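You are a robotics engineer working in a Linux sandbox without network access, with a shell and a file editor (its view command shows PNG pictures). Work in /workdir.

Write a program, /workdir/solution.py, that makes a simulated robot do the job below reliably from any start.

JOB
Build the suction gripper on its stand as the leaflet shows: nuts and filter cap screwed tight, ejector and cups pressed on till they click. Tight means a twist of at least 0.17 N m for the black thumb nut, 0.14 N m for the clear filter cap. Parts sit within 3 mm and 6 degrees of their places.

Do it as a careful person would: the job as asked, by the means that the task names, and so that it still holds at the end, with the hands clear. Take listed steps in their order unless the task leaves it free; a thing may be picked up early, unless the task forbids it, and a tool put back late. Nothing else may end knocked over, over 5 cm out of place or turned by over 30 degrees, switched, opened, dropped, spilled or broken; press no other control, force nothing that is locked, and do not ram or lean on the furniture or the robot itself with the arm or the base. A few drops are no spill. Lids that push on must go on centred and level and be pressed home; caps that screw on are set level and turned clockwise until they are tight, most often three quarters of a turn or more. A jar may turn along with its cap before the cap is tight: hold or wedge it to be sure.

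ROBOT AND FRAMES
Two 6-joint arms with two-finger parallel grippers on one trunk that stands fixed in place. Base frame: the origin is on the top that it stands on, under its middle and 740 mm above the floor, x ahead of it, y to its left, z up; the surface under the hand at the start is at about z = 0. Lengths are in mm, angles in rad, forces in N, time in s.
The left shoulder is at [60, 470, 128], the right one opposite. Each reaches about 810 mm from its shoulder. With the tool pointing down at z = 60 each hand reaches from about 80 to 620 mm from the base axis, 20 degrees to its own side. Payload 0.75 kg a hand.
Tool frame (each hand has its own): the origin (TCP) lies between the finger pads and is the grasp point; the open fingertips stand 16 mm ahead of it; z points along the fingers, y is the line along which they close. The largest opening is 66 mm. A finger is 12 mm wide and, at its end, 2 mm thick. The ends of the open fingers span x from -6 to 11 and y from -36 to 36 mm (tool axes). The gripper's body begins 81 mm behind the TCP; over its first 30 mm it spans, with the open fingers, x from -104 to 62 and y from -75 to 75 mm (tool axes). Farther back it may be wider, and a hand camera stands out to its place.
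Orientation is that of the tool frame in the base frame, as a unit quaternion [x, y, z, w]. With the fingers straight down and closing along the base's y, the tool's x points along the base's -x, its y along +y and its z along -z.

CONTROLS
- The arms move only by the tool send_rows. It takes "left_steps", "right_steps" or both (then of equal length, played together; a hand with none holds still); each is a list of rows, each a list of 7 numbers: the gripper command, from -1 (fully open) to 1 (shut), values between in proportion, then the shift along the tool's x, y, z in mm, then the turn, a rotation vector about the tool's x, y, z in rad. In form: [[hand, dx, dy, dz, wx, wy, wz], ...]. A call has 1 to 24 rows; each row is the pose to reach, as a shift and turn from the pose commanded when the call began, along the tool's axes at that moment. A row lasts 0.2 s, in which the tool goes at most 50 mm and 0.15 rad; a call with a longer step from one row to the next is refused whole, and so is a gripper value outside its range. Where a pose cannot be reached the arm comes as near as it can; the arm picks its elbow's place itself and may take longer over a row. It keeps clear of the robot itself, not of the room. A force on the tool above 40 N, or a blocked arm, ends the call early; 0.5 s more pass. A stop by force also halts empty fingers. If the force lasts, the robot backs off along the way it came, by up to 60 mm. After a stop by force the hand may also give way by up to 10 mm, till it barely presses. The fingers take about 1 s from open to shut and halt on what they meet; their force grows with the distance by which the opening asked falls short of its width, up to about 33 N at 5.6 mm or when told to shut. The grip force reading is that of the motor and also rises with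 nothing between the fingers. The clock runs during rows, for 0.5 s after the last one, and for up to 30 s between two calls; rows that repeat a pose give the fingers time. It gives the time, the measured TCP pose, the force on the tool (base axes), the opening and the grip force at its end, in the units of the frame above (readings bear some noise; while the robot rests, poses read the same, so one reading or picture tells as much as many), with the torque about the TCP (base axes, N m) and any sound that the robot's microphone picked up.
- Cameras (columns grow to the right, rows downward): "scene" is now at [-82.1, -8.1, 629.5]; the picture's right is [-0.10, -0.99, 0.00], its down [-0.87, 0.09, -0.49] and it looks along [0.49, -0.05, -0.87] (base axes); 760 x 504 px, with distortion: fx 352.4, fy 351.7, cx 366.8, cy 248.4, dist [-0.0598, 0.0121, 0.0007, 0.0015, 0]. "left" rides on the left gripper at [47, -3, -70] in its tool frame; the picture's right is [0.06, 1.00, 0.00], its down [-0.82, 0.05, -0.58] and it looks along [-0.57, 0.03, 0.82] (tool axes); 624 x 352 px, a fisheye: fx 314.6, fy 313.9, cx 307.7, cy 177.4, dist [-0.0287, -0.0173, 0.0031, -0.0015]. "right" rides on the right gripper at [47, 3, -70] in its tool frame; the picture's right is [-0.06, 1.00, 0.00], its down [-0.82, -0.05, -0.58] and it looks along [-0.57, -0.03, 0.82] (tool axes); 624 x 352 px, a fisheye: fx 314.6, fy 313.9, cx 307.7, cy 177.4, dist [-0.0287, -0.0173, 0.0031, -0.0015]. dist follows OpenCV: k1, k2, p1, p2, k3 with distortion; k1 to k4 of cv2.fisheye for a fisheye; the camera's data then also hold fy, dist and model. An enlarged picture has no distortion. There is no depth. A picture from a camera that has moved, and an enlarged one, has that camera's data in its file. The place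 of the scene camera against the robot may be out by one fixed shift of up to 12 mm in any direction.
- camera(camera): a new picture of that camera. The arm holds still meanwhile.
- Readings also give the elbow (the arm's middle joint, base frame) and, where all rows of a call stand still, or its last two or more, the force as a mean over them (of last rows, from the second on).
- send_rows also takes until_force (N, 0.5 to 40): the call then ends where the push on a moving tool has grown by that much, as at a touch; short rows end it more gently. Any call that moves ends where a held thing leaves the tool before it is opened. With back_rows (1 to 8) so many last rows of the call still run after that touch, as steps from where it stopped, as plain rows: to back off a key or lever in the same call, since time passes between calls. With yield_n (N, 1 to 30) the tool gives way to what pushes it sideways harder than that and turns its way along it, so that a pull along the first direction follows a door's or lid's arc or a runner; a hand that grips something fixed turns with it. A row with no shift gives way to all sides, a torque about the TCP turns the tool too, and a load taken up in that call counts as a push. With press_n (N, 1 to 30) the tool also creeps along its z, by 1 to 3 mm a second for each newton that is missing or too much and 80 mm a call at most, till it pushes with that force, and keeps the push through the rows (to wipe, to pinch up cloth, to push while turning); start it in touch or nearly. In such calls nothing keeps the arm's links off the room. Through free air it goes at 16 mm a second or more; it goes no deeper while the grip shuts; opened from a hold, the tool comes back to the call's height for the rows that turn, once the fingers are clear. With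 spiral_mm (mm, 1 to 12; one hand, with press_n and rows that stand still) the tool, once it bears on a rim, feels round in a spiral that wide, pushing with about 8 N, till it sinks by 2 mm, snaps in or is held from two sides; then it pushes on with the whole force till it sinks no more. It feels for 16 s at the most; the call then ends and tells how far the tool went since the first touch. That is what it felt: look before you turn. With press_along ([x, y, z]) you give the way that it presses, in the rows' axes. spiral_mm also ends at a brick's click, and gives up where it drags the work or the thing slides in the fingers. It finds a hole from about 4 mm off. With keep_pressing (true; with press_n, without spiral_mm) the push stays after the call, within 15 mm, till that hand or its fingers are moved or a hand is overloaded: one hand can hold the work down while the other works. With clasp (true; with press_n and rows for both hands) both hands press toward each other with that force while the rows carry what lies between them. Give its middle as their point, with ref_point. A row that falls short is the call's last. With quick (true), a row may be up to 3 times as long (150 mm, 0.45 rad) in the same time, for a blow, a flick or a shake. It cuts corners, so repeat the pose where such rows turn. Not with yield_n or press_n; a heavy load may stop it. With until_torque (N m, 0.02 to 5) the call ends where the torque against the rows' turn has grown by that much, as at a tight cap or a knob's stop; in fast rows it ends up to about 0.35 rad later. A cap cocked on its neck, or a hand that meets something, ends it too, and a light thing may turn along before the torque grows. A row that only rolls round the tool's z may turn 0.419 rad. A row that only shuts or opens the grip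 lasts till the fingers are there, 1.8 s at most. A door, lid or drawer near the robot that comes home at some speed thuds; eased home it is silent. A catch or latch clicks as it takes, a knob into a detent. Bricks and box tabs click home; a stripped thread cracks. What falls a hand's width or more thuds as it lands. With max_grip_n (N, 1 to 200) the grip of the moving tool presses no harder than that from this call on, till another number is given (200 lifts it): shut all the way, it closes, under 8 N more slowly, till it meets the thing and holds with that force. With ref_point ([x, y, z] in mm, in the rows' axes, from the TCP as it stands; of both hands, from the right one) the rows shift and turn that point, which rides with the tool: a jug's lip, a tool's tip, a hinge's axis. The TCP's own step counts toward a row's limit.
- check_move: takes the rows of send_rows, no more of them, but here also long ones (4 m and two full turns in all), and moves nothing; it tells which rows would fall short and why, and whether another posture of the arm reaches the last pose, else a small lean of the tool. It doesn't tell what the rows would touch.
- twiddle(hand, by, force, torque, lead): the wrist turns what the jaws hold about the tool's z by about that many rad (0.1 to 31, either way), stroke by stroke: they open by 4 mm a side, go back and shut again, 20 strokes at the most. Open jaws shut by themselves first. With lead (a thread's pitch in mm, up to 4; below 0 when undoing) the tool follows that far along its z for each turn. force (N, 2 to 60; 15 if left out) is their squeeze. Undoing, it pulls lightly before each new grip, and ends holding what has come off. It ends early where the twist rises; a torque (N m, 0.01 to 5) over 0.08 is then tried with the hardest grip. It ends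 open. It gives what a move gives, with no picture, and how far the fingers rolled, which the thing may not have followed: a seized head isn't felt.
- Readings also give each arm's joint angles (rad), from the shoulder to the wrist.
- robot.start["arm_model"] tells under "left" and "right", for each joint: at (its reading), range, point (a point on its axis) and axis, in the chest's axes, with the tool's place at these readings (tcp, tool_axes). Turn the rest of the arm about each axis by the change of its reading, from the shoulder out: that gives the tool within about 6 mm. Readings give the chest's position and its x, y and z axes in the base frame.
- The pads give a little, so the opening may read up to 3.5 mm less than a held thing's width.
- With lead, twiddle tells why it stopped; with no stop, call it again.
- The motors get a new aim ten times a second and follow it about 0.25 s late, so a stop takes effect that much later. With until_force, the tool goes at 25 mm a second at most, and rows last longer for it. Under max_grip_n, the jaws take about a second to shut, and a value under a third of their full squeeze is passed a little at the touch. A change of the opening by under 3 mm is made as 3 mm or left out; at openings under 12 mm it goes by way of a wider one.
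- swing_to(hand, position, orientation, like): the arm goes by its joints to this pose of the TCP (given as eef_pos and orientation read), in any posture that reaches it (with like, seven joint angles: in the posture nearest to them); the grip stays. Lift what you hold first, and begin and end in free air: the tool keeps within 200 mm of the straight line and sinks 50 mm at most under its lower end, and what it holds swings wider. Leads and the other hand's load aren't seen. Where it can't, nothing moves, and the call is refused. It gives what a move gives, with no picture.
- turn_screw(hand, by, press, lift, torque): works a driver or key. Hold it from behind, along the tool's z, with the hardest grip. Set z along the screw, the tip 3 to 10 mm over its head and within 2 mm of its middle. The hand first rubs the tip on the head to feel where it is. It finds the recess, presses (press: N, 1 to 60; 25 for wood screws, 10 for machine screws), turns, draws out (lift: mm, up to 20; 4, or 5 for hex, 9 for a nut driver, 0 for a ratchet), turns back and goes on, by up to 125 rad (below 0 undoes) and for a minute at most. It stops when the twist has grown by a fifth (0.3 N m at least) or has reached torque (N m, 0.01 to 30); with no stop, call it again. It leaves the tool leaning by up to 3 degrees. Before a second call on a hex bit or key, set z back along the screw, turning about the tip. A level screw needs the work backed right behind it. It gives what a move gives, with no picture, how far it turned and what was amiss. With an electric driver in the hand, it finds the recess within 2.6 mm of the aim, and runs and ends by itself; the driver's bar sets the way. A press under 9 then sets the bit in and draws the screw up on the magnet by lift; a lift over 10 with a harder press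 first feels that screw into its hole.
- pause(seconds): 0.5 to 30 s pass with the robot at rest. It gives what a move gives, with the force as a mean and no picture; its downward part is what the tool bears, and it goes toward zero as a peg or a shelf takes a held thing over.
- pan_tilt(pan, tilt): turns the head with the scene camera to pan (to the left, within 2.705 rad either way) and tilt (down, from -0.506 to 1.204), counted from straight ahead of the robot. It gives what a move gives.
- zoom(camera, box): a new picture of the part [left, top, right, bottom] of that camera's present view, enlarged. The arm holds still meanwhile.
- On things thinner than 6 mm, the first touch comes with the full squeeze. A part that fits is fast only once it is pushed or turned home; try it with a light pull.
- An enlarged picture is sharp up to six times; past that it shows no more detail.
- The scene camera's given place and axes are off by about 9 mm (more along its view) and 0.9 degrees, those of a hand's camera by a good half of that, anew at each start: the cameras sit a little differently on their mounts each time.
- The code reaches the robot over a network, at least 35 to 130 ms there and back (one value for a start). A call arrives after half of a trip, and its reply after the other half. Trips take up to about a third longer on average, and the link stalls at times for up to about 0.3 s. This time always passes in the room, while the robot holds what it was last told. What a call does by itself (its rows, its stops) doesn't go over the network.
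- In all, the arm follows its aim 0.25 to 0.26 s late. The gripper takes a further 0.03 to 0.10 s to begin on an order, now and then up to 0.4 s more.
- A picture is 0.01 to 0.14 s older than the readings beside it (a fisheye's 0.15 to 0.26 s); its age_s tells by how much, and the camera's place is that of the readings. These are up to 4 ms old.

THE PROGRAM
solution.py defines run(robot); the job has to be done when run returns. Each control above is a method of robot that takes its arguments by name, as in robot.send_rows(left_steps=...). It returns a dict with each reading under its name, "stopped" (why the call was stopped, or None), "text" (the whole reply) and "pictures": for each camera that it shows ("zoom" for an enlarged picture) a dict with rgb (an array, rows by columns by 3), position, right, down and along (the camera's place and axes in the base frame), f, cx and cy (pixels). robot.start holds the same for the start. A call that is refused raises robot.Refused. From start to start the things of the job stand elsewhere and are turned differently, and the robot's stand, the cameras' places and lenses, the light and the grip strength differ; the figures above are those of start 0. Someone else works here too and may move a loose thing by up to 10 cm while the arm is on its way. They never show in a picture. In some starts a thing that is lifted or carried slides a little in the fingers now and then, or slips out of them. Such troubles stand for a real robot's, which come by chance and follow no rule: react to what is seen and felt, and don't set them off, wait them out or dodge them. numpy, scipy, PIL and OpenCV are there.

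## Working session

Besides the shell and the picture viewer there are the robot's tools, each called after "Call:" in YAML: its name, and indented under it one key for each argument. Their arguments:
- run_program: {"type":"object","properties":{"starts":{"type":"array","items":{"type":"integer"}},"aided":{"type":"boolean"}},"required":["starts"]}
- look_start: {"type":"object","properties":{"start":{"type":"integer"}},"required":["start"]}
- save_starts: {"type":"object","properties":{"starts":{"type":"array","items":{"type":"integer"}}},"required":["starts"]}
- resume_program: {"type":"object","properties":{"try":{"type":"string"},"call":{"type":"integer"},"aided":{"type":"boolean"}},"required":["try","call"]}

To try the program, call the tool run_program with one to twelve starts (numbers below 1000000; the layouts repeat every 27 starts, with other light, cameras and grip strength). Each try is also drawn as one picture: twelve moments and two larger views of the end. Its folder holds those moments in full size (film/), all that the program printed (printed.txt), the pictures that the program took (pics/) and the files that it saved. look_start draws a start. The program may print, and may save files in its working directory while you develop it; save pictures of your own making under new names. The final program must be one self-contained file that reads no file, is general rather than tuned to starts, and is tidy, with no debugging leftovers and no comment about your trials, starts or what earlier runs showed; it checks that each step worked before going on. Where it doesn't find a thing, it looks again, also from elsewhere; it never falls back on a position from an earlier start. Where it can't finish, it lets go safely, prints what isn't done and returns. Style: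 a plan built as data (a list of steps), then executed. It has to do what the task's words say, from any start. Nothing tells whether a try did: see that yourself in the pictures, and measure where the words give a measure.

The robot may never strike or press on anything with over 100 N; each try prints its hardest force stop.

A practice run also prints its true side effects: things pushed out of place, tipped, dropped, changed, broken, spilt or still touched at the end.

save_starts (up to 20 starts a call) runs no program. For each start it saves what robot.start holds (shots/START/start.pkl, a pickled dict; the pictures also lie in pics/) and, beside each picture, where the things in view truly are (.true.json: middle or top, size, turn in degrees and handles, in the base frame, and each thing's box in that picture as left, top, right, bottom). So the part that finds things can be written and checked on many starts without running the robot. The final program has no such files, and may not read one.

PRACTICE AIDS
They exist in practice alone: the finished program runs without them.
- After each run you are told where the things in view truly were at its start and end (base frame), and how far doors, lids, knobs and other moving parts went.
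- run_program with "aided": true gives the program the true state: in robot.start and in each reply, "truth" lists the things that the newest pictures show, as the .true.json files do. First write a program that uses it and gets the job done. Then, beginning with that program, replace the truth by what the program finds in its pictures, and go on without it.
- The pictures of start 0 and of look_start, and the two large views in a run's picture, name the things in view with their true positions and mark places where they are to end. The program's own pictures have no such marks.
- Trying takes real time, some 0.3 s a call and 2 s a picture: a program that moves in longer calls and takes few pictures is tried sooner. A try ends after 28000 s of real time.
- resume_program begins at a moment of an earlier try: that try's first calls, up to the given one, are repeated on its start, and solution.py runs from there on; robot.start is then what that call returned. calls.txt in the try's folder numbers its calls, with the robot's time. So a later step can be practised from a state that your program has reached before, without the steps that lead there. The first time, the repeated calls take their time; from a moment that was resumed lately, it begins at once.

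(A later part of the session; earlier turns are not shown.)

```bash
cd /workdir; cat src/35_things.py
```

```text
# ---------------------------------------------------------------- kinds of things, and finding them

ROUND = 24
POOR_SCORE, FAIR_SCORE, GOOD_SCORE = 0.34, 0.45, 0.58
BACKBOARD = 130
SOFT_GRIP, FULL_GRIP = 10, 200


class Kind:
    """A kind of thing: its shape, the patch of paint that gives it away, and the ways it rests on a level top."""

    def __init__(self, name, shape, paint, patch, mark, count=1, rests=(np.eye(3),), rare=(), folds=1, lift=0):
        self.name, self.shape, self.count, self.folds, self.lift = name, shape, count, folds, lift
        self.paint, self.patch, self.mark = paint, np.array(patch), np.array(mark, float)
        self.small, self.squeeze = shape.radius < 50, SOFT_GRIP if name == "cup" else FULL_GRIP
        self.rests, self.rare = ([self.resting(turn) for turn in turns] for turns in (rests, rare))

    def resting(self, turn):
        """The pose with this turn that has its lowest point at z = 0 and its middle over the origin."""
        middle = turn @ self.shape.middle
        return frame(turn, (-middle[0], -middle[1], -(self.shape.skin @ turn[2]).min()))

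    def turned(self, rest, step):
        """The rest in all the headings that can be told apart."""
        folds = self.folds if abs(rest[2, 2]) > 0.99 else 1
        return [frame(rot_z(yaw * DEGREE)) @ rest for yaw in np.arange(0, 360 / folds, step)]

    def like(self, pose, other):
        """Of the poses that look the same as this one, the nearest to the other."""
        turn = pose[:3, :3].T @ other[:3, :3]
        spin, step = np.arctan2(turn[1, 0] - turn[0, 1], turn[0, 0] + turn[1, 1]), 2 * np.pi / self.folds
        return pose @ frame(rot_z(spin if self.folds == ROUND else round(spin / step) * step))

    def squared(self, pose):
        """A pose that looks the same; a round thing's y axis is made level."""
        side = np.cross(UP, pose[:3, 2]) if abs(pose[2, 2]) < 0.995 else np.array([0.0, 1.0, 0.0])
        return self.like(pose, frame(swing(pose[:3, 1], unit(side)) @ pose[:3, :3])) if self.folds == ROUND else pose


def tipped(*degrees):
    return [rot_x(angle * DEGREE) for angle in degrees]


KINDS = {kind.name: kind for kind in (
    Kind("leaflet", LEAFLET, "grey", (420, 40), (0, 20, 0)),
    Kind("manifold", MANIFOLD, "blue", (242, 62), (0, 0, 12), rare=tipped(0)),
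    Kind("stand", STAND, "grey", (215, 94), (0, 0, 7)),
    Kind("wide tray", WIDE_TRAY, "pink", (192, 98), (0, 0, 10)),
    Kind("long tray", LONG_TRAY, "pink", (242, 66), (0, 0, 8)),
    Kind("keeper", KEEPER, "light", (148, 52), (0, 0, 8), rare=tipped(0), folds=2, lift=12),
    Kind("ejector", EJECTOR, "yellow", (14, 14), (0, 9.7, 47), 1,
         [rot_y(np.pi / 2), rot_y(-np.pi / 2), np.eye(3)], tipped(90, -90)),
    Kind("cup", CUP, "red", (20, 20), (0, 0, 15), 4, tipped(0, 88, 180), tipped(60, 120), ROUND),
    Kind("plunger", PLUNGER, "yellow", (14, 14), (0, 0, 15), 4, tipped(0), tipped(30, 55, 78, 98), ROUND),
    Kind("cap", CAP, "grey", (32, 32), (0, 0, 20), 1, tipped(0), tipped(92, 180), ROUND),
    Kind("nut", NUT, "dark", (20, 20), (0, 0, 10), 2, tipped(0, 90, 180), tipped(45), ROUND),
    Kind("filter", FILTER, "light", (14, 14), (0, 0, 17), 1, tipped(0), tipped(90), ROUND))}


class Thing(Body):
    def __init__(self, kind, pose):
        super().__init__(kind.shape, pose)
        self.kind, self.origin, self.score, self.fitted, self.lost = kind, pose, 0.0, False, False


class Relief:
    """The height of what stands on the bench, cell by cell."""

    CELL, CORNER, SIZE = 2.0, np.array([-260.0, -760.0]), (540, 760)

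    def __init__(self, bodies):
        heights = np.zeros(self.SIZE, np.float32)
        for body in bodies:
            skin = body.skin
            np.maximum.at(heights, self.cells(skin), skin[:, 2].astype(np.float32))
        self.widened = {0: cv2.morphologyEx(heights, cv2.MORPH_CLOSE, np.ones((3, 3), np.uint8))}

    def cells(self, points):
        cells = ((points[..., :2] - self.CORNER) / self.CELL + 0.5).astype(int)
        return tuple(np.clip(cells[..., k], 0, size - 1) for k, size in enumerate(self.SIZE))

    def grown(self, margin):
        """The greatest height within the margin of each cell; a margin below 0 gives the least."""
        if margin not in self.widened:
            size = 2 * round(abs(margin) / self.CELL) + 1
            disc = cv2.getStructuringElement(cv2.MORPH_ELLIPSE if size < 30 else cv2.MORPH_RECT, (size, size))
            self.widened[margin] = (cv2.dilate if margin > 0 else cv2.erode)(self.widened[0], disc)
        return self.widened[margin]

    def at(self, points, margin=0):
        return self.grown(margin)[self.cells(points)]


def level_grid(middle, reach, cell):
    marks = np.arange(-reach, reach + cell / 2, cell)
    return np.stack(np.meshgrid(marks + middle[0], marks + middle[1], middle[2:], indexing="ij"), -1)[:, :, 0]


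def patches(view, kind, middle, reach):
    """Where the picture shows a patch of the kind's paint and size: points and headings, the clearest first."""
    cell = 2.0 if kind.small else 4.0
    grid = level_grid((*middle[:2], kind.mark[2] + kind.lift), reach, cell)
    pixels = view.project(grid)
    paint = view.sample(view.paint(kind.paint), pixels) * view.holds(pixels)
    inner, outer = (tuple(((kind.patch[::-1] + rim) / cell / 2).astype(int) * 2 + 1) for rim in (-2, 6 * cell))
    share, size, found = np.prod(inner) / np.prod(outer), len(grid), []
    for yaw in (0,) if kind.small else range(0, 180, 3):
        turning = cv2.getRotationMatrix2D(((size - 1) / 2,) * 2, -yaw, 1)
        turned = cv2.warpAffine(paint, turning, (size, size))
        inside = cv2.blur(turned, inner)
        contrast = inside - 0.85 * (cv2.blur(turned, outer) - share * inside) / (1 - share)
        peaks = (contrast > 0.22) & (contrast >= cv2.dilate(contrast, np.ones((9, 9))))
        for row, column in np.argwhere(peaks):
            point = grid[size // 2, size // 2] + rot_z(yaw * DEGREE) @ (grid[row, column] - grid[size // 2, size // 2])
            found.append((contrast[row, column], point, yaw * DEGREE))
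    return [(point, yaw) for _, point, yaw in sorted(found, key=lambda entry: -entry[0])]


class Bench:
    """Everything known about the bench and what stands on it."""

    def __init__(self):
        self.fixtures = [Body(ARM_BASE, shift(*shoulder[:2])) for shoulder in SHOULDERS.values()]
        self.fixtures.append(Body(MAST, np.eye(4)))
        self.things, self.low, self.high = [], Relief.CORNER, np.array([800.0, 750.0])

    def bodies(self, without=()):
        return [body for body in self.fixtures + self.things if body not in without]

    def named(self, name):
        return [thing for thing in self.things if thing.kind.name == name]

    def loose(self, name):
        return [thing for thing in self.named(name) if not thing.fitted]

    def landmarks(self):
        return [thing for thing in self.things if not thing.kind.small and thing.kind.name != "leaflet"]

    def relief(self, without=()):
        """The relief of all that is known and of the room that the arms keep clear, with a wall and a backboard."""
        relief = Relief(self.bodies(without) + [Body(ARM_GUARD, base.pose) for base in self.fixtures[:2]])
        far, right = relief.cells(np.array([self.high[0], self.low[1]]))
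        relief.widened[0][far:], relief.widened[0][:, :right] = BACKBOARD, 2000
        return relief

    def trace(self, view):
        """Take the edges of the bench top from a picture of all of it."""
        grid = level_grid((300, 0, 0), 760, 4)
        pixels = view.project(grid)
        green = (view.sample(view.paint("bench"), pixels) > 0.6) & view.holds(pixels)
        green = cv2.morphologyEx(green.astype(np.uint8), cv2.MORPH_OPEN, np.ones((7, 7), np.uint8))
        _, labels, sizes, _ = cv2.connectedComponentsWithStats(cv2.dilate(green, np.ones((25, 25), np.uint8)))
        top = grid[(green > 0) & (labels == 1 + sizes[1:, cv2.CC_STAT_AREA].argmax())][:, :2]
        self.low, self.high = top.min(0), top.max(0)

    def inset(self, points):
        """How far points lie inside the bench's edges."""
        return np.minimum(points[..., :2] - self.low, self.high - points[..., :2]).min(-1)

    def candidates(self, view, kind, known, middle=(280, 0), reach=680, rare=False):
        """Things of this kind that the picture may show among the known bodies, each with its score."""
        slabs = [body for body in known if isinstance(body, Thing) and not body.kind.small]
        ground = Relief(slabs)
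        tops = {round(body.pose[2, 3] + solid.corners[:, 2].max()) for body in slabs
                for solid in body.shape.solids if isinstance(solid, Prism)}
        levels = sorted(top for top in tops | {0} if top < 70) if kind.small or rare else [kind.lift]
        screens = [body for body in (*known, *view.covers) if body not in slabs or body.kind.name == "leaflet"]
        found, tried, wanted = [], [], kind.count - sum(body in known for body in self.named(kind.name))
        for point, yaw in patches(view, kind, middle, reach):
            if len(tried) > (24 if kind.small else 8) or sum(thing.score > GOOD_SCORE for thing in found) >= wanted:
                break
            if (self.inset(point) < (3 if kind.small else 50) or any(norm(point - other) < 0.6 * kind.patch[1] for other in tried)
                    or any(view.behind(point[None], body, 40 * kind.small)[0] for body in screens)):
                continue
            tried.append(point)
            near = [body for body in known if norm(body.middle - point) < body.shape.radius + kind.shape.radius + 90]
            guesses = []
            for rest, level in itertools.product(kind.rare if rare else kind.rests, levels):
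                mark = view.on_level(view.project(point), level + apply(rest, kind.mark)[2])
                if (kind.small or rare) and not ground.at(mark, -14) - 2 < level < ground.at(mark, 14) + 2:
                    continue
                turns = kind.turned(rest, 300 / kind.shape.radius) if kind.small else [frame(rot_z(yaw + a)) for a in (0, np.pi)]
                poses = [shift(*(mark - apply(turn, kind.mark))) @ turn for turn in turns]
                guesses.append(self.best_guess(view, kind, poses, near))
                guesses[-1].score -= self.misfit(guesses[-1], ground) / 2
            guesses = [guess for guess in sorted(guesses, key=lambda guess: -guess.score)[:4] if guess.score > 0.27]
            for thing in guesses:
                lift, lean = (kind.shape.radius / 14, 8) if rare else (0.05, 0.05)
                fit([view], [thing], {thing: tied(thing, (4, 4, lift, lean, lean, 10))}, near, (7, 4, 2))
                thing.score = score(view, thing, near) - 0.05 * rare - self.misfit(thing, ground)
            if guesses:
                found.append(max(guesses, key=lambda guess: guess.score))
                screens += [found[-1]] * (found[-1].score > GOOD_SCORE)
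        return found

    @staticmethod
    def best_guess(view, kind, poses, near):
        scale, step = view.scale(poses[0][:3, 3]), 2.0 if kind.small else 3.0
        moves, best = shifts(8 * step, step), Thing(kind, poses[0])
        for pose in poses:
            scores = agreement(view, [Body(kind.shape, pose)], moves, 0.6 * step * scale, near)
            if scores.max() > best.score:
                best.pose, best.score = moves[scores.argmax()] @ pose, scores.max()
        return best

    @staticmethod
    def misfit(thing, ground):
        """A penalty for sinking into what is known, or for floating beside it."""
        skin = thing.skin
        sunk = (ground.at(skin, -2) - skin[:, 2]).max()
        afloat = skin[:, 2].min() - ground.at(thing.middle, 4) if thing.kind.small else 0
        return float(np.clip(max(sunk, afloat) - 2.5, 0, 6) * 0.04)

    def lacks(self, kind):
        return len(self.named(kind.name)) < kind.count

    def add_best(self, view, candidates):
        """Take in the best candidates that don't overlap what is there, up to each kind's count."""
        for thing in sorted(candidates, key=lambda candidate: -candidate.score):
            peers = [other for other in self.things if other.kind.small == thing.kind.small]
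            taken = any(overlap(view, thing, other) or other.fitted and overlap(view, other, thing) for other in peers)
            if thing.score > FAIR_SCORE and self.lacks(thing.kind) and not taken:
                self.things.append(thing)

    def add_hinted(self, view, hints):
        """Take in the best of these guesses at a missing thing, if the picture bears it out."""
        known = self.bodies()
        things = [Thing(hint.kind, hint.pose) for hint in hints
                  if self.lacks(hint.kind) and view.share_seen(hint, known) > 0.3]
        for thing in things:
            thing.score = pursue(view, thing, [(1.5, 1.5, 3, 1, 1, 1)], np.eye(3), known, GOOD_SCORE)
        self.things += sorted((thing for thing in things if thing.score > FAIR_SCORE), key=lambda t: t.score)[-1:]

    def find(self, view, kinds, **region):
        """Take in the missing things of these kinds that the picture shows; large ones first, rare rests last."""
        groups = [[kind] for kind in kinds if not kind.small] + [[kind for kind in kinds if kind.small]]
        for group, rare in itertools.product(groups, (False, True)):
            self.add_best(view, [thing for kind in group if self.lacks(kind)
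                                 for thing in self.candidates(view, kind, self.bodies(), rare=rare, **region)])

    def update(self, view, hints):
        """Drop the loose things that are gone from their places, and find them again."""
        self.things = [thing for thing in self.things if not thing.lost]
        known = self.bodies()
        self.things = [thing for thing in self.things
                       if thing.fitted or score(view, thing, known) > GOOD_SCORE or view.share_seen(thing, known) < 0.4]
        self.add_hinted(view, hints)
        self.find(view, KINDS.values())


def overlap(view, thing, other):
    """Whether the picture shows the thing's mark, or most of it, in the same place as the other."""
    shared = view.behind(apply(thing.pose, np.vstack([thing.kind.mark, thing.shape.dots])), other, 80)
    return shared[0] or shared.mean() > 0.5
```

```bash
cd /workdir; cat src/50_cell.py
```

```text
# ---------------------------------------------------------------- looking and handling

HEAD_TILT = 1.15
PARKS = {"left": (380, 430, 250), "right": (380, -400, 250)}
VANTAGES = {"left": ((250, 250, 130, 0), (250, 120, 140, -60), (250, 60, 140, -120)),
            "right": ((250, -300, 130, 0), (250, -120, 140, 60), (230, -60, 130, 120))}


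class Cell:
    """The robot at its bench: what it knows, and the skills that the steps are made of."""

    def __init__(self, robot):
        self.robot, self.bench = robot, Bench()
        self.arms = [Arm(robot, name) for name in SHOULDERS]
        self.head, self.failures, self.last_place = None, [], SHARED_SPOT

    def travel(self, arm, pose):
        """Bring the tool to a true pose by a clear way; the other arm makes room first."""
        for other in self.arms:
            if other is not arm and self.off_park(other) > 60:
                self.park(other)
        self.move(arm, pose)

    def move(self, arm, pose):
        if norm(gap(pose, arm.pose()) * [1, 1, 1, 100, 100, 100]) > 120:
            arm.fix = np.eye(4)
        cost, corners = route(self.bench.relief([arm.part]), arm, pose)
        arm.bear_for(raised(pose, -25))
        reply = arm.come_down(corners, 28 if arm.part else 40)
        note('  move', arm.name, 'cost', cost, pose[:3, 3].round(), deg6(gap(arm.pose(), pose)))  #DEV
        if reply["stopped"] or norm(arm.pose()[:3, 3] - pose[:3, 3]) > 30:
            raise Trouble(f"the {arm.name} arm fell short: {reply['stopped']}")

    def park(self, arm):
        self.move(arm, frame(FINGERS_DOWN, PARKS[arm.name]))

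    @staticmethod
    def off_park(arm):
        return norm(arm.pose()[:3, 3] - PARKS[arm.name])

    def head_picture(self):
        """The whole bench, stitched from enlargements of the head camera's view."""
        lens = self.robot.start["pictures"]["scene"]
        size = np.array(lens["rgb"].shape[1::-1])
        tile = np.round(0.68 * lens["f"] * size / size[0])
        pictures = []
        for middle in itertools.product((-0.53, 0.05, 0.62), (-0.31, -0.02, 0.26)):
            corner = np.clip(np.round([lens["cx"], lens["cy"]] + lens["f"] * np.array(middle) - tile / 2), 0, size - tile)
            box = np.r_[corner, corner + tile].astype(int).tolist()
            pictures.append(self.robot.zoom(camera="scene", box=box)["pictures"]["zoom"])
        return stitched(pictures)

    def survey(self, hints=()):
        """Park the arms and bring the map up to date with the head camera; hints are things that may be there."""
        bench = self.bench
        for arm in self.arms:
            if self.off_park(arm) > 30:
                self.park(arm)
        if self.head is None:
            self.robot.pan_tilt(pan=0.0, tilt=HEAD_TILT)
            view = self.first_sight(self.head_picture())
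        else:
            view = View(self.head_picture(), *self.head)
        bench.update(view, hints)
        note('survey', [(t.kind.name, round(t.score, 2), t.middle.round().tolist()) for t in bench.things if not t.fitted])  #DEV
        show(view, bench.bodies(), 'survey')  #DEV
        return view

    def first_sight(self, picture):
        """Find where the head camera truly is, from the arms' bases and the large things on the bench."""
        bench, bases = self.bench, self.bench.fixtures[:2]
        balance = View(picture, np.eye(4)).white_balance()
        view = View(picture, camera_pose(picture), balance)
        locate(view, bases, view, stiffness((11, 11, 14, 0.7, 0.7, 0.7)))
        bench.trace(view)
        bench.find(view, [kind for kind in KINDS.values() if not kind.small])
        for reaches in ((6, 4, 2), (4, 2)):
            free = {body: tied(body, (20, 20, 0.05, 0.02, 0.02, 3)) for body in bench.landmarks()}
            fit([view], bench.landmarks() + bases, free | {view: stiffness((12, 12, 12, 1, 1, 1))}, reaches=reaches)
        bench.trace(view)
        bench.fixtures += [Body(KEEPER_REST, raised(keeper.pose, -keeper.kind.lift)) for keeper in bench.named("keeper")]
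        for stand in bench.named("stand"):
            stand.fitted = True
        self.head = view.pose, balance
        return view

    def calibrate(self, arm):
        """Learn the arm's errors from pictures of the bench taken in several postures."""
        arm.grip, mounted, sightings = -1.0, False, 0
        for x, y, z, yaw in VANTAGES[arm.name]:
            self.travel(arm, frame(rot_z(yaw * DEGREE) @ FINGERS_DOWN, (x, y, z)))
            mounted = mounted or arm.calibrate()
            sightings += mounted and self.localise(arm, arm.look(WIDE))
        if sightings < 2:
            raise Trouble(f"the {arm.name} hand's camera couldn't be placed")

    def localise(self, arm, view, anchors=()):
        """Correct the arm's pose by the large things in the picture, above all by the anchors."""
        others, fingers, fix = self.bench.bodies([arm.part]), view.riders, arm.fix
        guess = view.pose  #DEV
        arm.fix = np.eye(4)
        view.pose = arm.pose() @ arm.mount
        if arm.part:
            view.riders = [*fingers, Body(arm.part.shape, inverse(arm.mount) @ arm.hold)]
        loose = [body for body in self.bench.landmarks() if body in others and body not in anchors
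                 and view.holds(view.project(apply(body.pose, body.shape.dots)), -60).mean() > 0.1]
        result = 0.0
        if loose or anchors:
            information = np.linalg.inv(arm.camera_doubt()[1])
            result, information = locate(view, [*anchors, *loose], view, information, others, loose)
        note('  localise', result, ''.join(b.kind.name[0] for b in (*anchors, *loose)), deg6(gap(view.pose @ inverse(arm.mount), arm.pose())))  #DEV
        if result > FAIR_SCORE:
            arm.learn(view.pose, information)
        else:
            arm.fix = fix
        view.pose, view.riders = arm.pose() @ arm.mount, fingers
        if arm.part:
            arm.part.pose = arm.pose() @ arm.hold
        return result > FAIR_SCORE

    def refind(self, view, thing, spreads, axes=np.eye(3)):
        """Fit a thing that is about where it is thought to be. Returns whether it is there."""
        start = thing.pose
        thing.score = pursue(view, thing, spreads, axes, self.bench.bodies(), FAIR_SCORE)
        thing.pose = thing.kind.like(thing.pose, start) if thing.score > POOR_SCORE else start
        note('  refind', thing.kind.name, _DEV['tries'], np.r_[thing.middle - apply(start, thing.shape.middle), deg6(gap(thing.pose, start))[3:]], true(thing))  #DEV
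        show(view, [b for b in self.bench.bodies() if b is thing or norm(b.middle - thing.middle) < 200], thing.kind.name)  #DEV
        return thing.score > POOR_SCORE

    def spot(self, view, thing):
        """Find a loose thing again; where it isn't clearly as it was, try all the ways in which it may rest."""
        turn, start = 140 / thing.shape.radius, thing.pose
        self.refind(view, thing, [(2.5, 2.5, 0.8, turn / 8, turn / 8, turn), (6, 6, 1.2, turn / 8, turn / 8, 2 * turn)])
        for rare in (False, True):
            if thing.score < (FAIR_SCORE if rare else GOOD_SCORE):
                known, reach = self.bench.bodies([thing]), thing.shape.radius + 30
                for rival in self.bench.candidates(view, thing.kind, known, thing.middle, reach, rare):
                    if rival.score > max(thing.score + 0.06, FAIR_SCORE):
                        note('  rival', rival.score, rival.middle - thing.middle, angle_between(rival.pose[:3, 2], thing.pose[:3, 2]), true(rival))  #DEV
                        thing.pose, thing.score = thing.kind.like(rival.pose, start), rival.score
        if thing.score < POOR_SCORE:
            thing.lost = True
            raise Trouble(f"the {thing.kind.name} isn't where it was")

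    def measure(self, arm, view):
        """Find how the part sits in the fingers: follow its sketch, or else fit its drawing and sketch it anew."""
        part, tool, turn = arm.part, arm.pose(), 40 / arm.part.shape.radius
        spreads = [(1.2, 0.4, 1.2, turn / 3, turn, turn / 3), (3, 0.4, 3, turn / 3, 2 * turn, turn / 3),
                   (4, 0.6, 4, turn / 2, 8 * turn, turn / 2)]
        if arm.sketch and abs(arm.opening - arm.sketched_at) < 1.5:
            trace, best = Body(arm.sketch, part.pose), arm.sketch.score
            unmoved = score(view, trace)
            result = pursue(view, trace, spreads, tool[:3, :3], (), 0.88 * best)
            if result > 0.72 * best:
                was = part.pose  #DEV
                if result > unmoved + 0.05 * best:
                    part.pose, arm.hold = trace.pose, inverse(tool) @ trace.pose
                note('  follow', part.kind.name, unmoved / best, np.array(_DEV['tries']) / best * 100, deg6(gap(part.pose, was)) if part.pose is not was else '', arm.opening)  #DEV
                show(view, [b for b in self.bench.bodies() if norm(b.middle - part.middle) < 200], 'held')  #DEV
                return
            note('  sketch lost', unmoved / best, np.array(_DEV['tries']) / best * 100)  #DEV
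        self.refind(view, part, spreads, tool[:3, :3])
        arm.hold, arm.sketch, arm.sketched_at = inverse(tool) @ part.pose, Sketch(view, part), arm.opening

    def pick(self, move):
        """Grip the thing as planned. Returns False, with nothing gripped, if it lies otherwise than was thought."""
        arm, thing = move.arm, move.thing
        note(' plan', arm.name, thing.kind.name, move.cost, thing.middle.round(), 'final' if move.final else move.destination[:3, 3].round(), 'w', move.hold.width, 'tilts', [round(np.degrees(np.arccos(-(p @ move.grip)[2, 2].clip(-1, 1)))) for p in (thing.pose, move.destination)])  #DEV
        if np.isinf(move.cost):
            thing.lost = True
            raise Trouble(f"there is no way to get hold of the {thing.kind.name}")
        planned = thing.pose @ move.grip
        opening = best_opening(self.bench.relief([thing]), planned, move.hold.width)
        arm.grip = grip_for(opening)
        self.travel(arm, raised(planned, HOVER))
        height = min(thing.skin[:, 2].max() - planned[2, 3] + FINGERTIPS + 9, 42)
        for attempt in range(4):
            view = arm.look(CLOSE if attempt else WIDE)
            if not attempt:
                self.localise(arm, view)
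            self.spot(view, thing)
            tool = thing.pose @ move.grip
            if norm(gap(tool, planned) * [1, 1, 1, 30, 30, 30]) > 6 + 3 * attempt:
                return False
            if attempt and norm(gap(tool, arm.pose())[:2]) < 1.5:
                break
            arm.settle(raised(tool, height), within=1.0)
        arm.glide(tool)
        note('  at grip', deg6(gap(arm.pose(), tool)))  #DEV
        arm.set_opening(0, max_grip_n=thing.kind.squeeze)
        note('  shut', arm.opening, deg6(gap(arm.pose(), tool)))  #DEV
        if not move.hold.width - 8 < arm.opening < move.hold.width + 4:
            self.failures.append(planned)
            arm.set_opening(opening)
            raise Trouble(f"the fingers didn't close on the {thing.kind.name} as they should")
        arm.take(thing, move.hold.point, move.grip[:3, 1])
        self.measure(arm, arm.look(CLOSE))
        return True

    def let_go(self, arm, rest):
        """Open the fingers as far as there is room and rise, leaving the part to rest at this pose."""
        part, arm.part = arm.part, None
        part.pose = rest
        arm.set_opening(best_opening(self.bench.relief([part]), arm.pose(), arm.opening + 1.5))
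        arm.rise(HOVER, 10)

    def set_down(self, arm, destination):
        """Put the held part on the bench at this pose, and see how it has come to rest."""
        part = arm.part
        self.travel(arm, raised(destination @ inverse(arm.hold), 35))
        self.localise(arm, arm.look(WIDE))
        self.measure(arm, arm.look(CLOSE))
        arm.settle(raised(part.kind.like(destination, part.pose) @ inverse(arm.hold), 8), within=2.0)
        arm.lower((arm.pose() @ arm.hold)[2, 3] - destination[2, 3])
        pose = arm.pose() @ arm.hold
        self.let_go(arm, frame(part.kind.like(destination, pose)[:3, :3], np.r_[pose[:2, 3], destination[2, 3]]))
        self.spot(arm.look(CLOSE), part)

    def put_aside(self, arm):
        """Put the held part back, or down on a bare place if that suits the hand better."""
        part, relief = arm.part, self.bench.relief([arm.part])
        spins = [frame(rot_z(2 * np.pi * k / part.kind.folds)) for k in range(part.kind.folds)]
        poses = np.array([part.origin] + [pose @ spin for pose in relay_poses(self.bench, relief, part.kind)
                                          for spin in spins if part.kind.small])
        costs = tool_costs(relief, [arm], poses @ inverse(arm.hold), np.full(len(poses), arm.opening))[0]
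        self.set_down(arm, poses[costs.argmin()])

    def withdraw(self, arm):
        """Rise straight up till the hand is clear of the work; empty fingers open a little first."""
        if arm.pose()[2, 3] < 130:
            if not arm.part and arm.grip > grip_for(arm.opening - 3):
                arm.set_opening(arm.opening + 12)
            pose = arm.pose()
            rises = [rise for rise in (155 - pose[2, 3], 45, 25) if in_range(arm.solve(raised(pose, rise)))]
            if rises:
                arm.rise(rises[0])

    def recover(self, hints=()):
        """Empty the hands, and look at the whole bench again."""
        self.last_place = max(self.arms, key=self.off_park).pose()[:2, 3]
        for arm in self.arms:
            self.withdraw(arm)
            if arm.part:
                self.put_aside(arm)
        self.survey(hints)

    def stand_down(self):
        """Empty the hands and park them; a part for which no place is found is set down where it is."""
        with contextlib.suppress(Trouble, self.robot.Refused, ValueError):
            self.recover()
        for arm in self.arms:
            with contextlib.suppress(Trouble, self.robot.Refused):
                if arm.part:
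                    arm.lower(arm.part.skin[:, 2].min())
                    self.let_go(arm, arm.pose() @ arm.hold)

    def search(self, kind, hints=()):
        """Look for one more thing of this kind with the hand cameras, beginning where the last trouble was."""
        bench, relief, known = self.bench, self.bench.relief(), len(self.bench.named(kind.name))
        spots = [spot for spot in level_grid((260, 0, 0), 480, 160).reshape(-1, 3) if bench.inset(spot) > 0]
        for spot in sorted(spots, key=lambda spot: norm(spot[:2] - self.last_place)):
            yaws = np.arange(0, 360, 30) * DEGREE
            tools = np.array([frame(rot_z(yaw) @ FINGERS_DOWN, spot + rot_z(yaw) @ (-70, 0, 130)) for yaw in yaws])
            costs = tool_costs(relief, self.arms, tools, np.full(len(tools), 52.0), headroom=0) + np.cos(yaws) / 2
            side, best = np.unravel_index(costs.argmin(), costs.shape)
            if np.isfinite(costs.min()):
                arm = self.arms[side]
                arm.grip = -1.0
                self.travel(arm, tools[best])
                view = arm.look(WIDE)
                self.localise(arm, view)
                bench.add_hinted(view, hints)
                bench.find(view, [kind], middle=spot, reach=200)
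                show(view, bench.bodies(), 'search')  #DEV
                if len(bench.named(kind.name)) > known:
                    return
        if not bench.loose(kind.name):
            raise Trouble(f"no {kind.name} is to be seen")

    def line_up(self, arm, seat, anchors, heights):
        """Bring the held part straight over its seat, at each of these heights in turn."""
        part = arm.part
        for attempt in range(len(heights) + 3):
            view = arm.look(CLOSE)
            self.localise(arm, view, anchors)
            self.measure(arm, view)
            home = part.kind.like(seat, part.pose)
            miss = gap(part.pose, home)
            note('  line up', deg6(miss), true(part, anchors[0]))  #DEV
            if attempt >= len(heights) and norm(miss * np.r_[1, 1, 0, [part.shape.radius / 2] * 3]) < 1.1:
                break
            arm.settle(raised(home @ inverse(arm.hold), heights[min(attempt, len(heights) - 1)]))
```

```bash
cd /workdir; cat src/60_plan.py
```

```text
# ---------------------------------------------------------------- the steps

# A seat: the part, its place in the manifold's frame, its height over that place at the first touch, the greatest
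# height at which it has entered, the hardest push that it may need, whether it clicks, and the twist that it needs.
Seat = collections.namedtuple("Seat", "part place depth entered push clicks twist", defaults=[0, False, 0.0])
SEATS = {
    "manifold": [Seat("manifold", (0, 0, 0), 15, 6.0)],
    "plunger": [Seat("plunger", (x, y, 8), 12, 7.5) for x, y in PLUNGER_PLACES],
    "keeper": [Seat("keeper", (-43, 0, 23), 40, 4.0)],
    "nut": [Seat("nut", (x, y, 31), 15, 10.5, twist=0.17) for x, y in STUD_PLACES],
    "filter": [Seat("filter", (*BOSS_PLACE, 28), 12, 6.0, 32)],
    "cap": [Seat("cap", (*BOSS_PLACE, 20), 30, 9.0, twist=0.14)],
    "ejector": [Seat("ejector", (59, 0, 12), 8, 10.0, 36, True)],
    "cup": [Seat("cup", (x, y, 54), 9, 10.0, 36, True) for x, y in sorted(PLUNGER_PLACES)]}
FOOTPRINT = (135, 60)
ASIDES = ((0, 0), (0, 0), (1.3, 0), (-1.3, 0), (0, 1.3), (0, -1.3))
TOLERANCE, PRESSING_LEAN, TWIST_RESERVE = 3.0, 4 * DEGREE, 0.11
ATTEMPTS, STROKES = 8, 16


class Builder(Cell):
    """The steps of the leaflet."""

    def __init__(self, robot):
        super().__init__(robot)
        self.seated, self.done = {}, set()

    def base(self):
        """The thing that the next part goes on."""
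        return self.seated.get(SEATS["manifold"][0]) or self.bench.named("stand")[0]

    def pose_of(self, seat):
        base = self.base()
        return base.pose @ shift(*seat.place) @ shift(z=STAND_TOP * (base.kind.name == "stand"))

    def miss(self, seat, part):
        """Shift and turn from the seat to the part."""
        return gap(part.pose, part.kind.like(self.pose_of(seat), part.pose))

    def in_the_way(self, things):
        back = inverse(self.base().pose)
        return [thing for thing in things if (np.abs(apply(back, thing.skin)[:, :2]) < FOOTPRINT).all(1).any()]

    def guesses(self, seat):
        """How a part may sit in its seat, if it has slipped out of the fingers there."""
        if seat is None or seat in self.seated:
            return []
        return [Thing(KINDS[seat.part], raised(self.pose_of(seat), seat.depth * share)) for share in (0, 0.4, 0.8)]

    def prepare(self):
        """Map the bench and learn the arms' errors."""
        self.survey()
        for arm in reversed(self.arms):
            self.calibrate(arm)
        if not self.bench.named("stand"):
            self.search(KINDS["stand"])
        self.base().fitted = True

    def clear_stand(self):
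        """Set aside the small parts that lie where the assembly will cover them."""
        for _ in range(2 * ATTEMPTS):
            moves = []
            for thing in self.in_the_way(thing for thing in self.bench.things if thing.kind.small):
                seat = SEATS[thing.kind.name][0]
                moves.append(first_move(self.bench, self.arms, thing, self.pose_of(seat), seat.depth, self.failures,
                                        direct=False, relays=True))
            move = min(moves, key=lambda move: move.cost, default=None)
            if move is None or np.isinf(move.cost):
                return
            if self.pick(move):
                move.arm.rise(HOVER)
                self.set_down(move.arm, move.destination)

    def put(self, seat):
        """Bring a part to its seat, by way of the bench if it has to be turned or passed to the other hand."""
        if self.bench.lacks(KINDS[seat.part]):
            self.search(KINDS[seat.part], self.guesses(seat))
        for _ in range(ATTEMPTS):
            if seat in self.seated:
                return
            things = self.in_the_way(self.bench.loose(seat.part)) or self.bench.loose(seat.part)
            move = best_move(self.bench, self.arms, things, self.pose_of(seat), seat.depth, self.failures)
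            if not self.pick(move):
                continue
            if self.has_entered(seat, move.thing) and self.finish(move.arm, seat):
                return
            move.arm.rise(HOVER)
            if move.final:
                return self.insert(move.arm, seat, move.destination)
            self.set_down(move.arm, move.destination)
        raise Trouble(f"the {seat.part} didn't get to its seat")

    def insert(self, arm, seat, planned):
        """Line the held part up and fit it; if it catches, lift it and try again a little aside."""
        self.travel(arm, raised(planned @ inverse(arm.hold), seat.depth + 30))
        for attempt, aside in enumerate(ASIDES):
            heights = (seat.depth + 10, seat.depth + 5)[attempt > 0:]
            self.line_up(arm, self.pose_of(seat) @ shift(*aside), [self.base()], heights)
            if self.finish(arm, seat):
                return
            arm.rise(seat.depth + 12 - self.miss(seat, arm.part)[2], 6)
            if attempt % 2:
                arm.sketch = None
        raise Trouble(f"the {seat.part} doesn't go into its seat")

    def finish(self, arm, seat):
        """Lower the held part into its seat, push it home and let go. Returns False, still holding it, if it catches."""
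        for _ in range(4):
            arm.lower(self.miss(seat, arm.part)[2])
            self.sight(arm)
            if arm.clicked or self.miss(seat, arm.part)[2] < seat.entered or not arm.feel_round():
                break
        if not (arm.clicked or self.has_entered(seat, arm.part)) or (seat.push and not self.push_home(arm, seat)):
            return False
        self.release(arm, seat)
        return True

    def sight(self, arm):
        """Look where the held part is."""
        view = arm.look(CLOSE)
        self.localise(arm, view, [self.base()])
        self.measure(arm, view)
        note('  seen', arm.part.kind.name, deg6(self.miss(_DEV['seat'], arm.part)), true(arm.part, self.base()))  #DEV

    def has_entered(self, seat, part):
        """Whether the part is so deep in its seat as to be guided by it; one that clicks has to stand square on it."""
        miss = self.miss(seat, part)
        room, lean = (TOLERANCE, PRESSING_LEAN) if seat.clicks else (8.0, 15 * DEGREE)
        return norm(miss[:2]) < room and -7 < miss[2] < seat.entered and norm(miss[3:5]) < lean

    def push_home(self, arm, seat):
        """Push the held part harder and harder, unless it slides off. Returns whether it has gone home."""
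        start = arm.pose()
        arm.set_opening(0, max_grip_n=FULL_GRIP)
        arm.call("pause", seconds=0.5)
        for force in range(8, seat.push + 1, 4):
            moved = gap(arm.pose(), start)
            if arm.clicked or norm(moved[:2]) > 5 or -moved[2] > seat.depth + 4:
                break
            arm.press(force)
        arm.press(0)
        if not arm.clicked:
            self.sight(arm)
        return arm.clicked or (not seat.clicks and self.has_entered(seat, arm.part))

    def release(self, arm, seat):
        """Let go of the part; unless it is pressed fast, see that it stays in its seat."""
        part, home = arm.part, arm.part.kind.like(self.pose_of(seat), arm.part.pose)
        height = np.clip(self.miss(seat, part)[2], 0, seat.entered) * (seat.twist > 0)
        if seat.push:
            part.fitted, self.seated[seat] = True, part
        self.let_go(arm, raised(home, height))
        if not seat.push:
            view, turn = arm.look(CLOSE), 40 / part.shape.radius
            self.localise(arm, view, [self.base()])
            seen = self.refind(view, part, [(1, 1, 2, turn, turn, turn), (2, 2, 4, 2 * turn, 2 * turn, turn)])
            miss, highest = self.miss(seat, part), seat.entered if seat.twist else TOLERANCE
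            note('  seated', seat.part, deg6(miss), true(part, self.base()))  #DEV
            if not seen or norm(miss[:2]) > TOLERANCE + 1 or miss[2] > highest + 1:
                raise Trouble(f"the {seat.part} didn't stay in its seat")
            part.pose, part.fitted, self.seated[seat] = raised(home, miss[2] * (seat.twist > 0)), True, part

    def tighten(self, seat):
        """Screw a part down, stroke by stroke, till the wrist bears a good deal more than the twist that it needs."""
        part, hold = self.seated[seat], HOLDS[seat.part][0]
        grasp = frame(FINGERS_DOWN, np.add(hold.point, UP * (hold.depth + 2)))
        arm, first, last = best_stroke(self.bench.relief([part]), self.arms, self.pose_of(seat) @ grasp, hold.width)
        wanted, arm.grip = seat.twist + TWIST_RESERVE, grip_for(hold.width + 9)
        self.travel(arm, raised(rolled(arm, part.pose @ grasp, first), 45))
        self.localise(arm, arm.look(WIDE), [self.base()])
        for _ in range(STROKES):
            self.close_round(arm, seat, rolled(arm, part.pose @ grasp, first), hold.width)
            twist = arm.screw(last, wanted)
            arm.set_opening(hold.width + 9)
            view = arm.look(CLOSE)
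            self.localise(arm, view, [self.base()])
            self.refind(view, part, [(1, 1, 3, 1, 1, 1)])
            height = float(np.clip(self.miss(seat, part)[2], 0, seat.entered))
            note('  height', self.miss(seat, part)[2], true(part, self.base()))  #DEV
            part.pose = raised(self.pose_of(seat), height)
            if twist > seat.twist and height > TOLERANCE + 1:
                arm.unscrew(first, last)
            elif twist >= wanted:
                return self.withdraw(arm)
            elif twist > seat.twist:
                wanted = max(wanted - 0.03, seat.twist + 0.04)
            arm.roll(first - arm.aim[5])
            self.localise(arm, arm.look(CLOSE), [self.base()])
        raise Trouble(f"the {seat.part} doesn't get tight")

    def close_round(self, arm, seat, tool, width):
        """Shut the fingers on the part in this seat, from this tool pose; if it is gone, it has to be put again."""
        note('  off', deg6(gap(arm.pose(), tool)))  #DEV
        if norm(gap(arm.pose(), tool) * [1, 1, 0.8, 40, 40, 0]) > 3.5:
            clear = self.seated[seat].skin[:, 2].max() - tool[2, 3] + FINGERTIPS + 4
            for height in (clear + 8, clear):
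                arm.settle(raised(tool, height))
                self.localise(arm, arm.look(CLOSE), [self.base()])
            arm.glide(tool, 4)
            if norm(gap(arm.pose(), tool)[:3]) > 7:
                raise Trouble(f"the fingers didn't get round the {seat.part}")
        arm.set_opening(0, max_grip_n=FULL_GRIP)
        if arm.opening < width - 8:
            self.seated.pop(seat).lost = True
            self.done = {step for step in self.done if step.seat != seat}
        if abs(arm.opening - width + 1) > 2.5:
            arm.set_opening(width + 9)
            raise Trouble(f"the fingers didn't close on the {seat.part} as they should")

    def clear_hands(self):
        for arm in self.arms:
            self.withdraw(arm)
            self.park(arm)


# ---------------------------------------------------------------- the plan

Step = collections.namedtuple("Step", "words action seat", defaults=[None])
PLAN = [
    Step("map the bench", Builder.prepare),
    Step("clear the stand", Builder.clear_stand),
    Step("set the manifold on the stand", Builder.put, SEATS["manifold"][0]),
    *[Step(f"put in plunger {k}", Builder.put, seat) for k, seat in enumerate(SEATS["plunger"], 1)],
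    Step("lay on the keeper plate", Builder.put, SEATS["keeper"][0]),
    *[Step(f"set on nut {k}", Builder.put, seat) for k, seat in enumerate(SEATS["nut"], 1)],
    *[Step(f"screw nut {k} tight", Builder.tighten, seat) for k, seat in enumerate(SEATS["nut"], 1)],
    Step("put on the filter", Builder.put, SEATS["filter"][0]),
    Step("set on the filter cap", Builder.put, SEATS["cap"][0]),
    Step("screw the filter cap tight", Builder.tighten, SEATS["cap"][0]),
    Step("press in the ejector", Builder.put, SEATS["ejector"][0]),
    *[Step(f"press on cup {k}", Builder.put, seat) for k, seat in enumerate(SEATS["cup"], 1)],
    Step("take the hands clear", Builder.clear_hands),
]


def run(robot):
    """Always take the first step that isn't done; after trouble, put things in order before going on."""
    builder, setbacks, troubled = Builder(robot), collections.Counter(), False
    resume(builder)  #DEV
    while left := [step for step in PLAN if step not in builder.done]:
        step = left[0]
        if setbacks[step] == ATTEMPTS:
            builder.stand_down()
            print("Not done:", "; ".join(step.words for step in left))
            return
        try:
            if troubled:
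                builder.recover(builder.guesses(step.seat))
            checkpoint(builder, PLAN.index(step)); _DEV['seat'] = step.seat; note('STEP', PLAN.index(step), step.words)  #DEV
            step.action(builder, *([step.seat] if step.seat else []))
            builder.done.add(step)
            troubled = False
        except (Trouble, robot.Refused, ValueError) as trouble:
            print(f"{step.words}: {trouble}")
            note('TROUBLE', trouble, '' if isinstance(trouble, Trouble) else _tb.format_exc())  #DEV
            setbacks[step] += 1
            troubled = True
    print("The suction gripper is built.")
```

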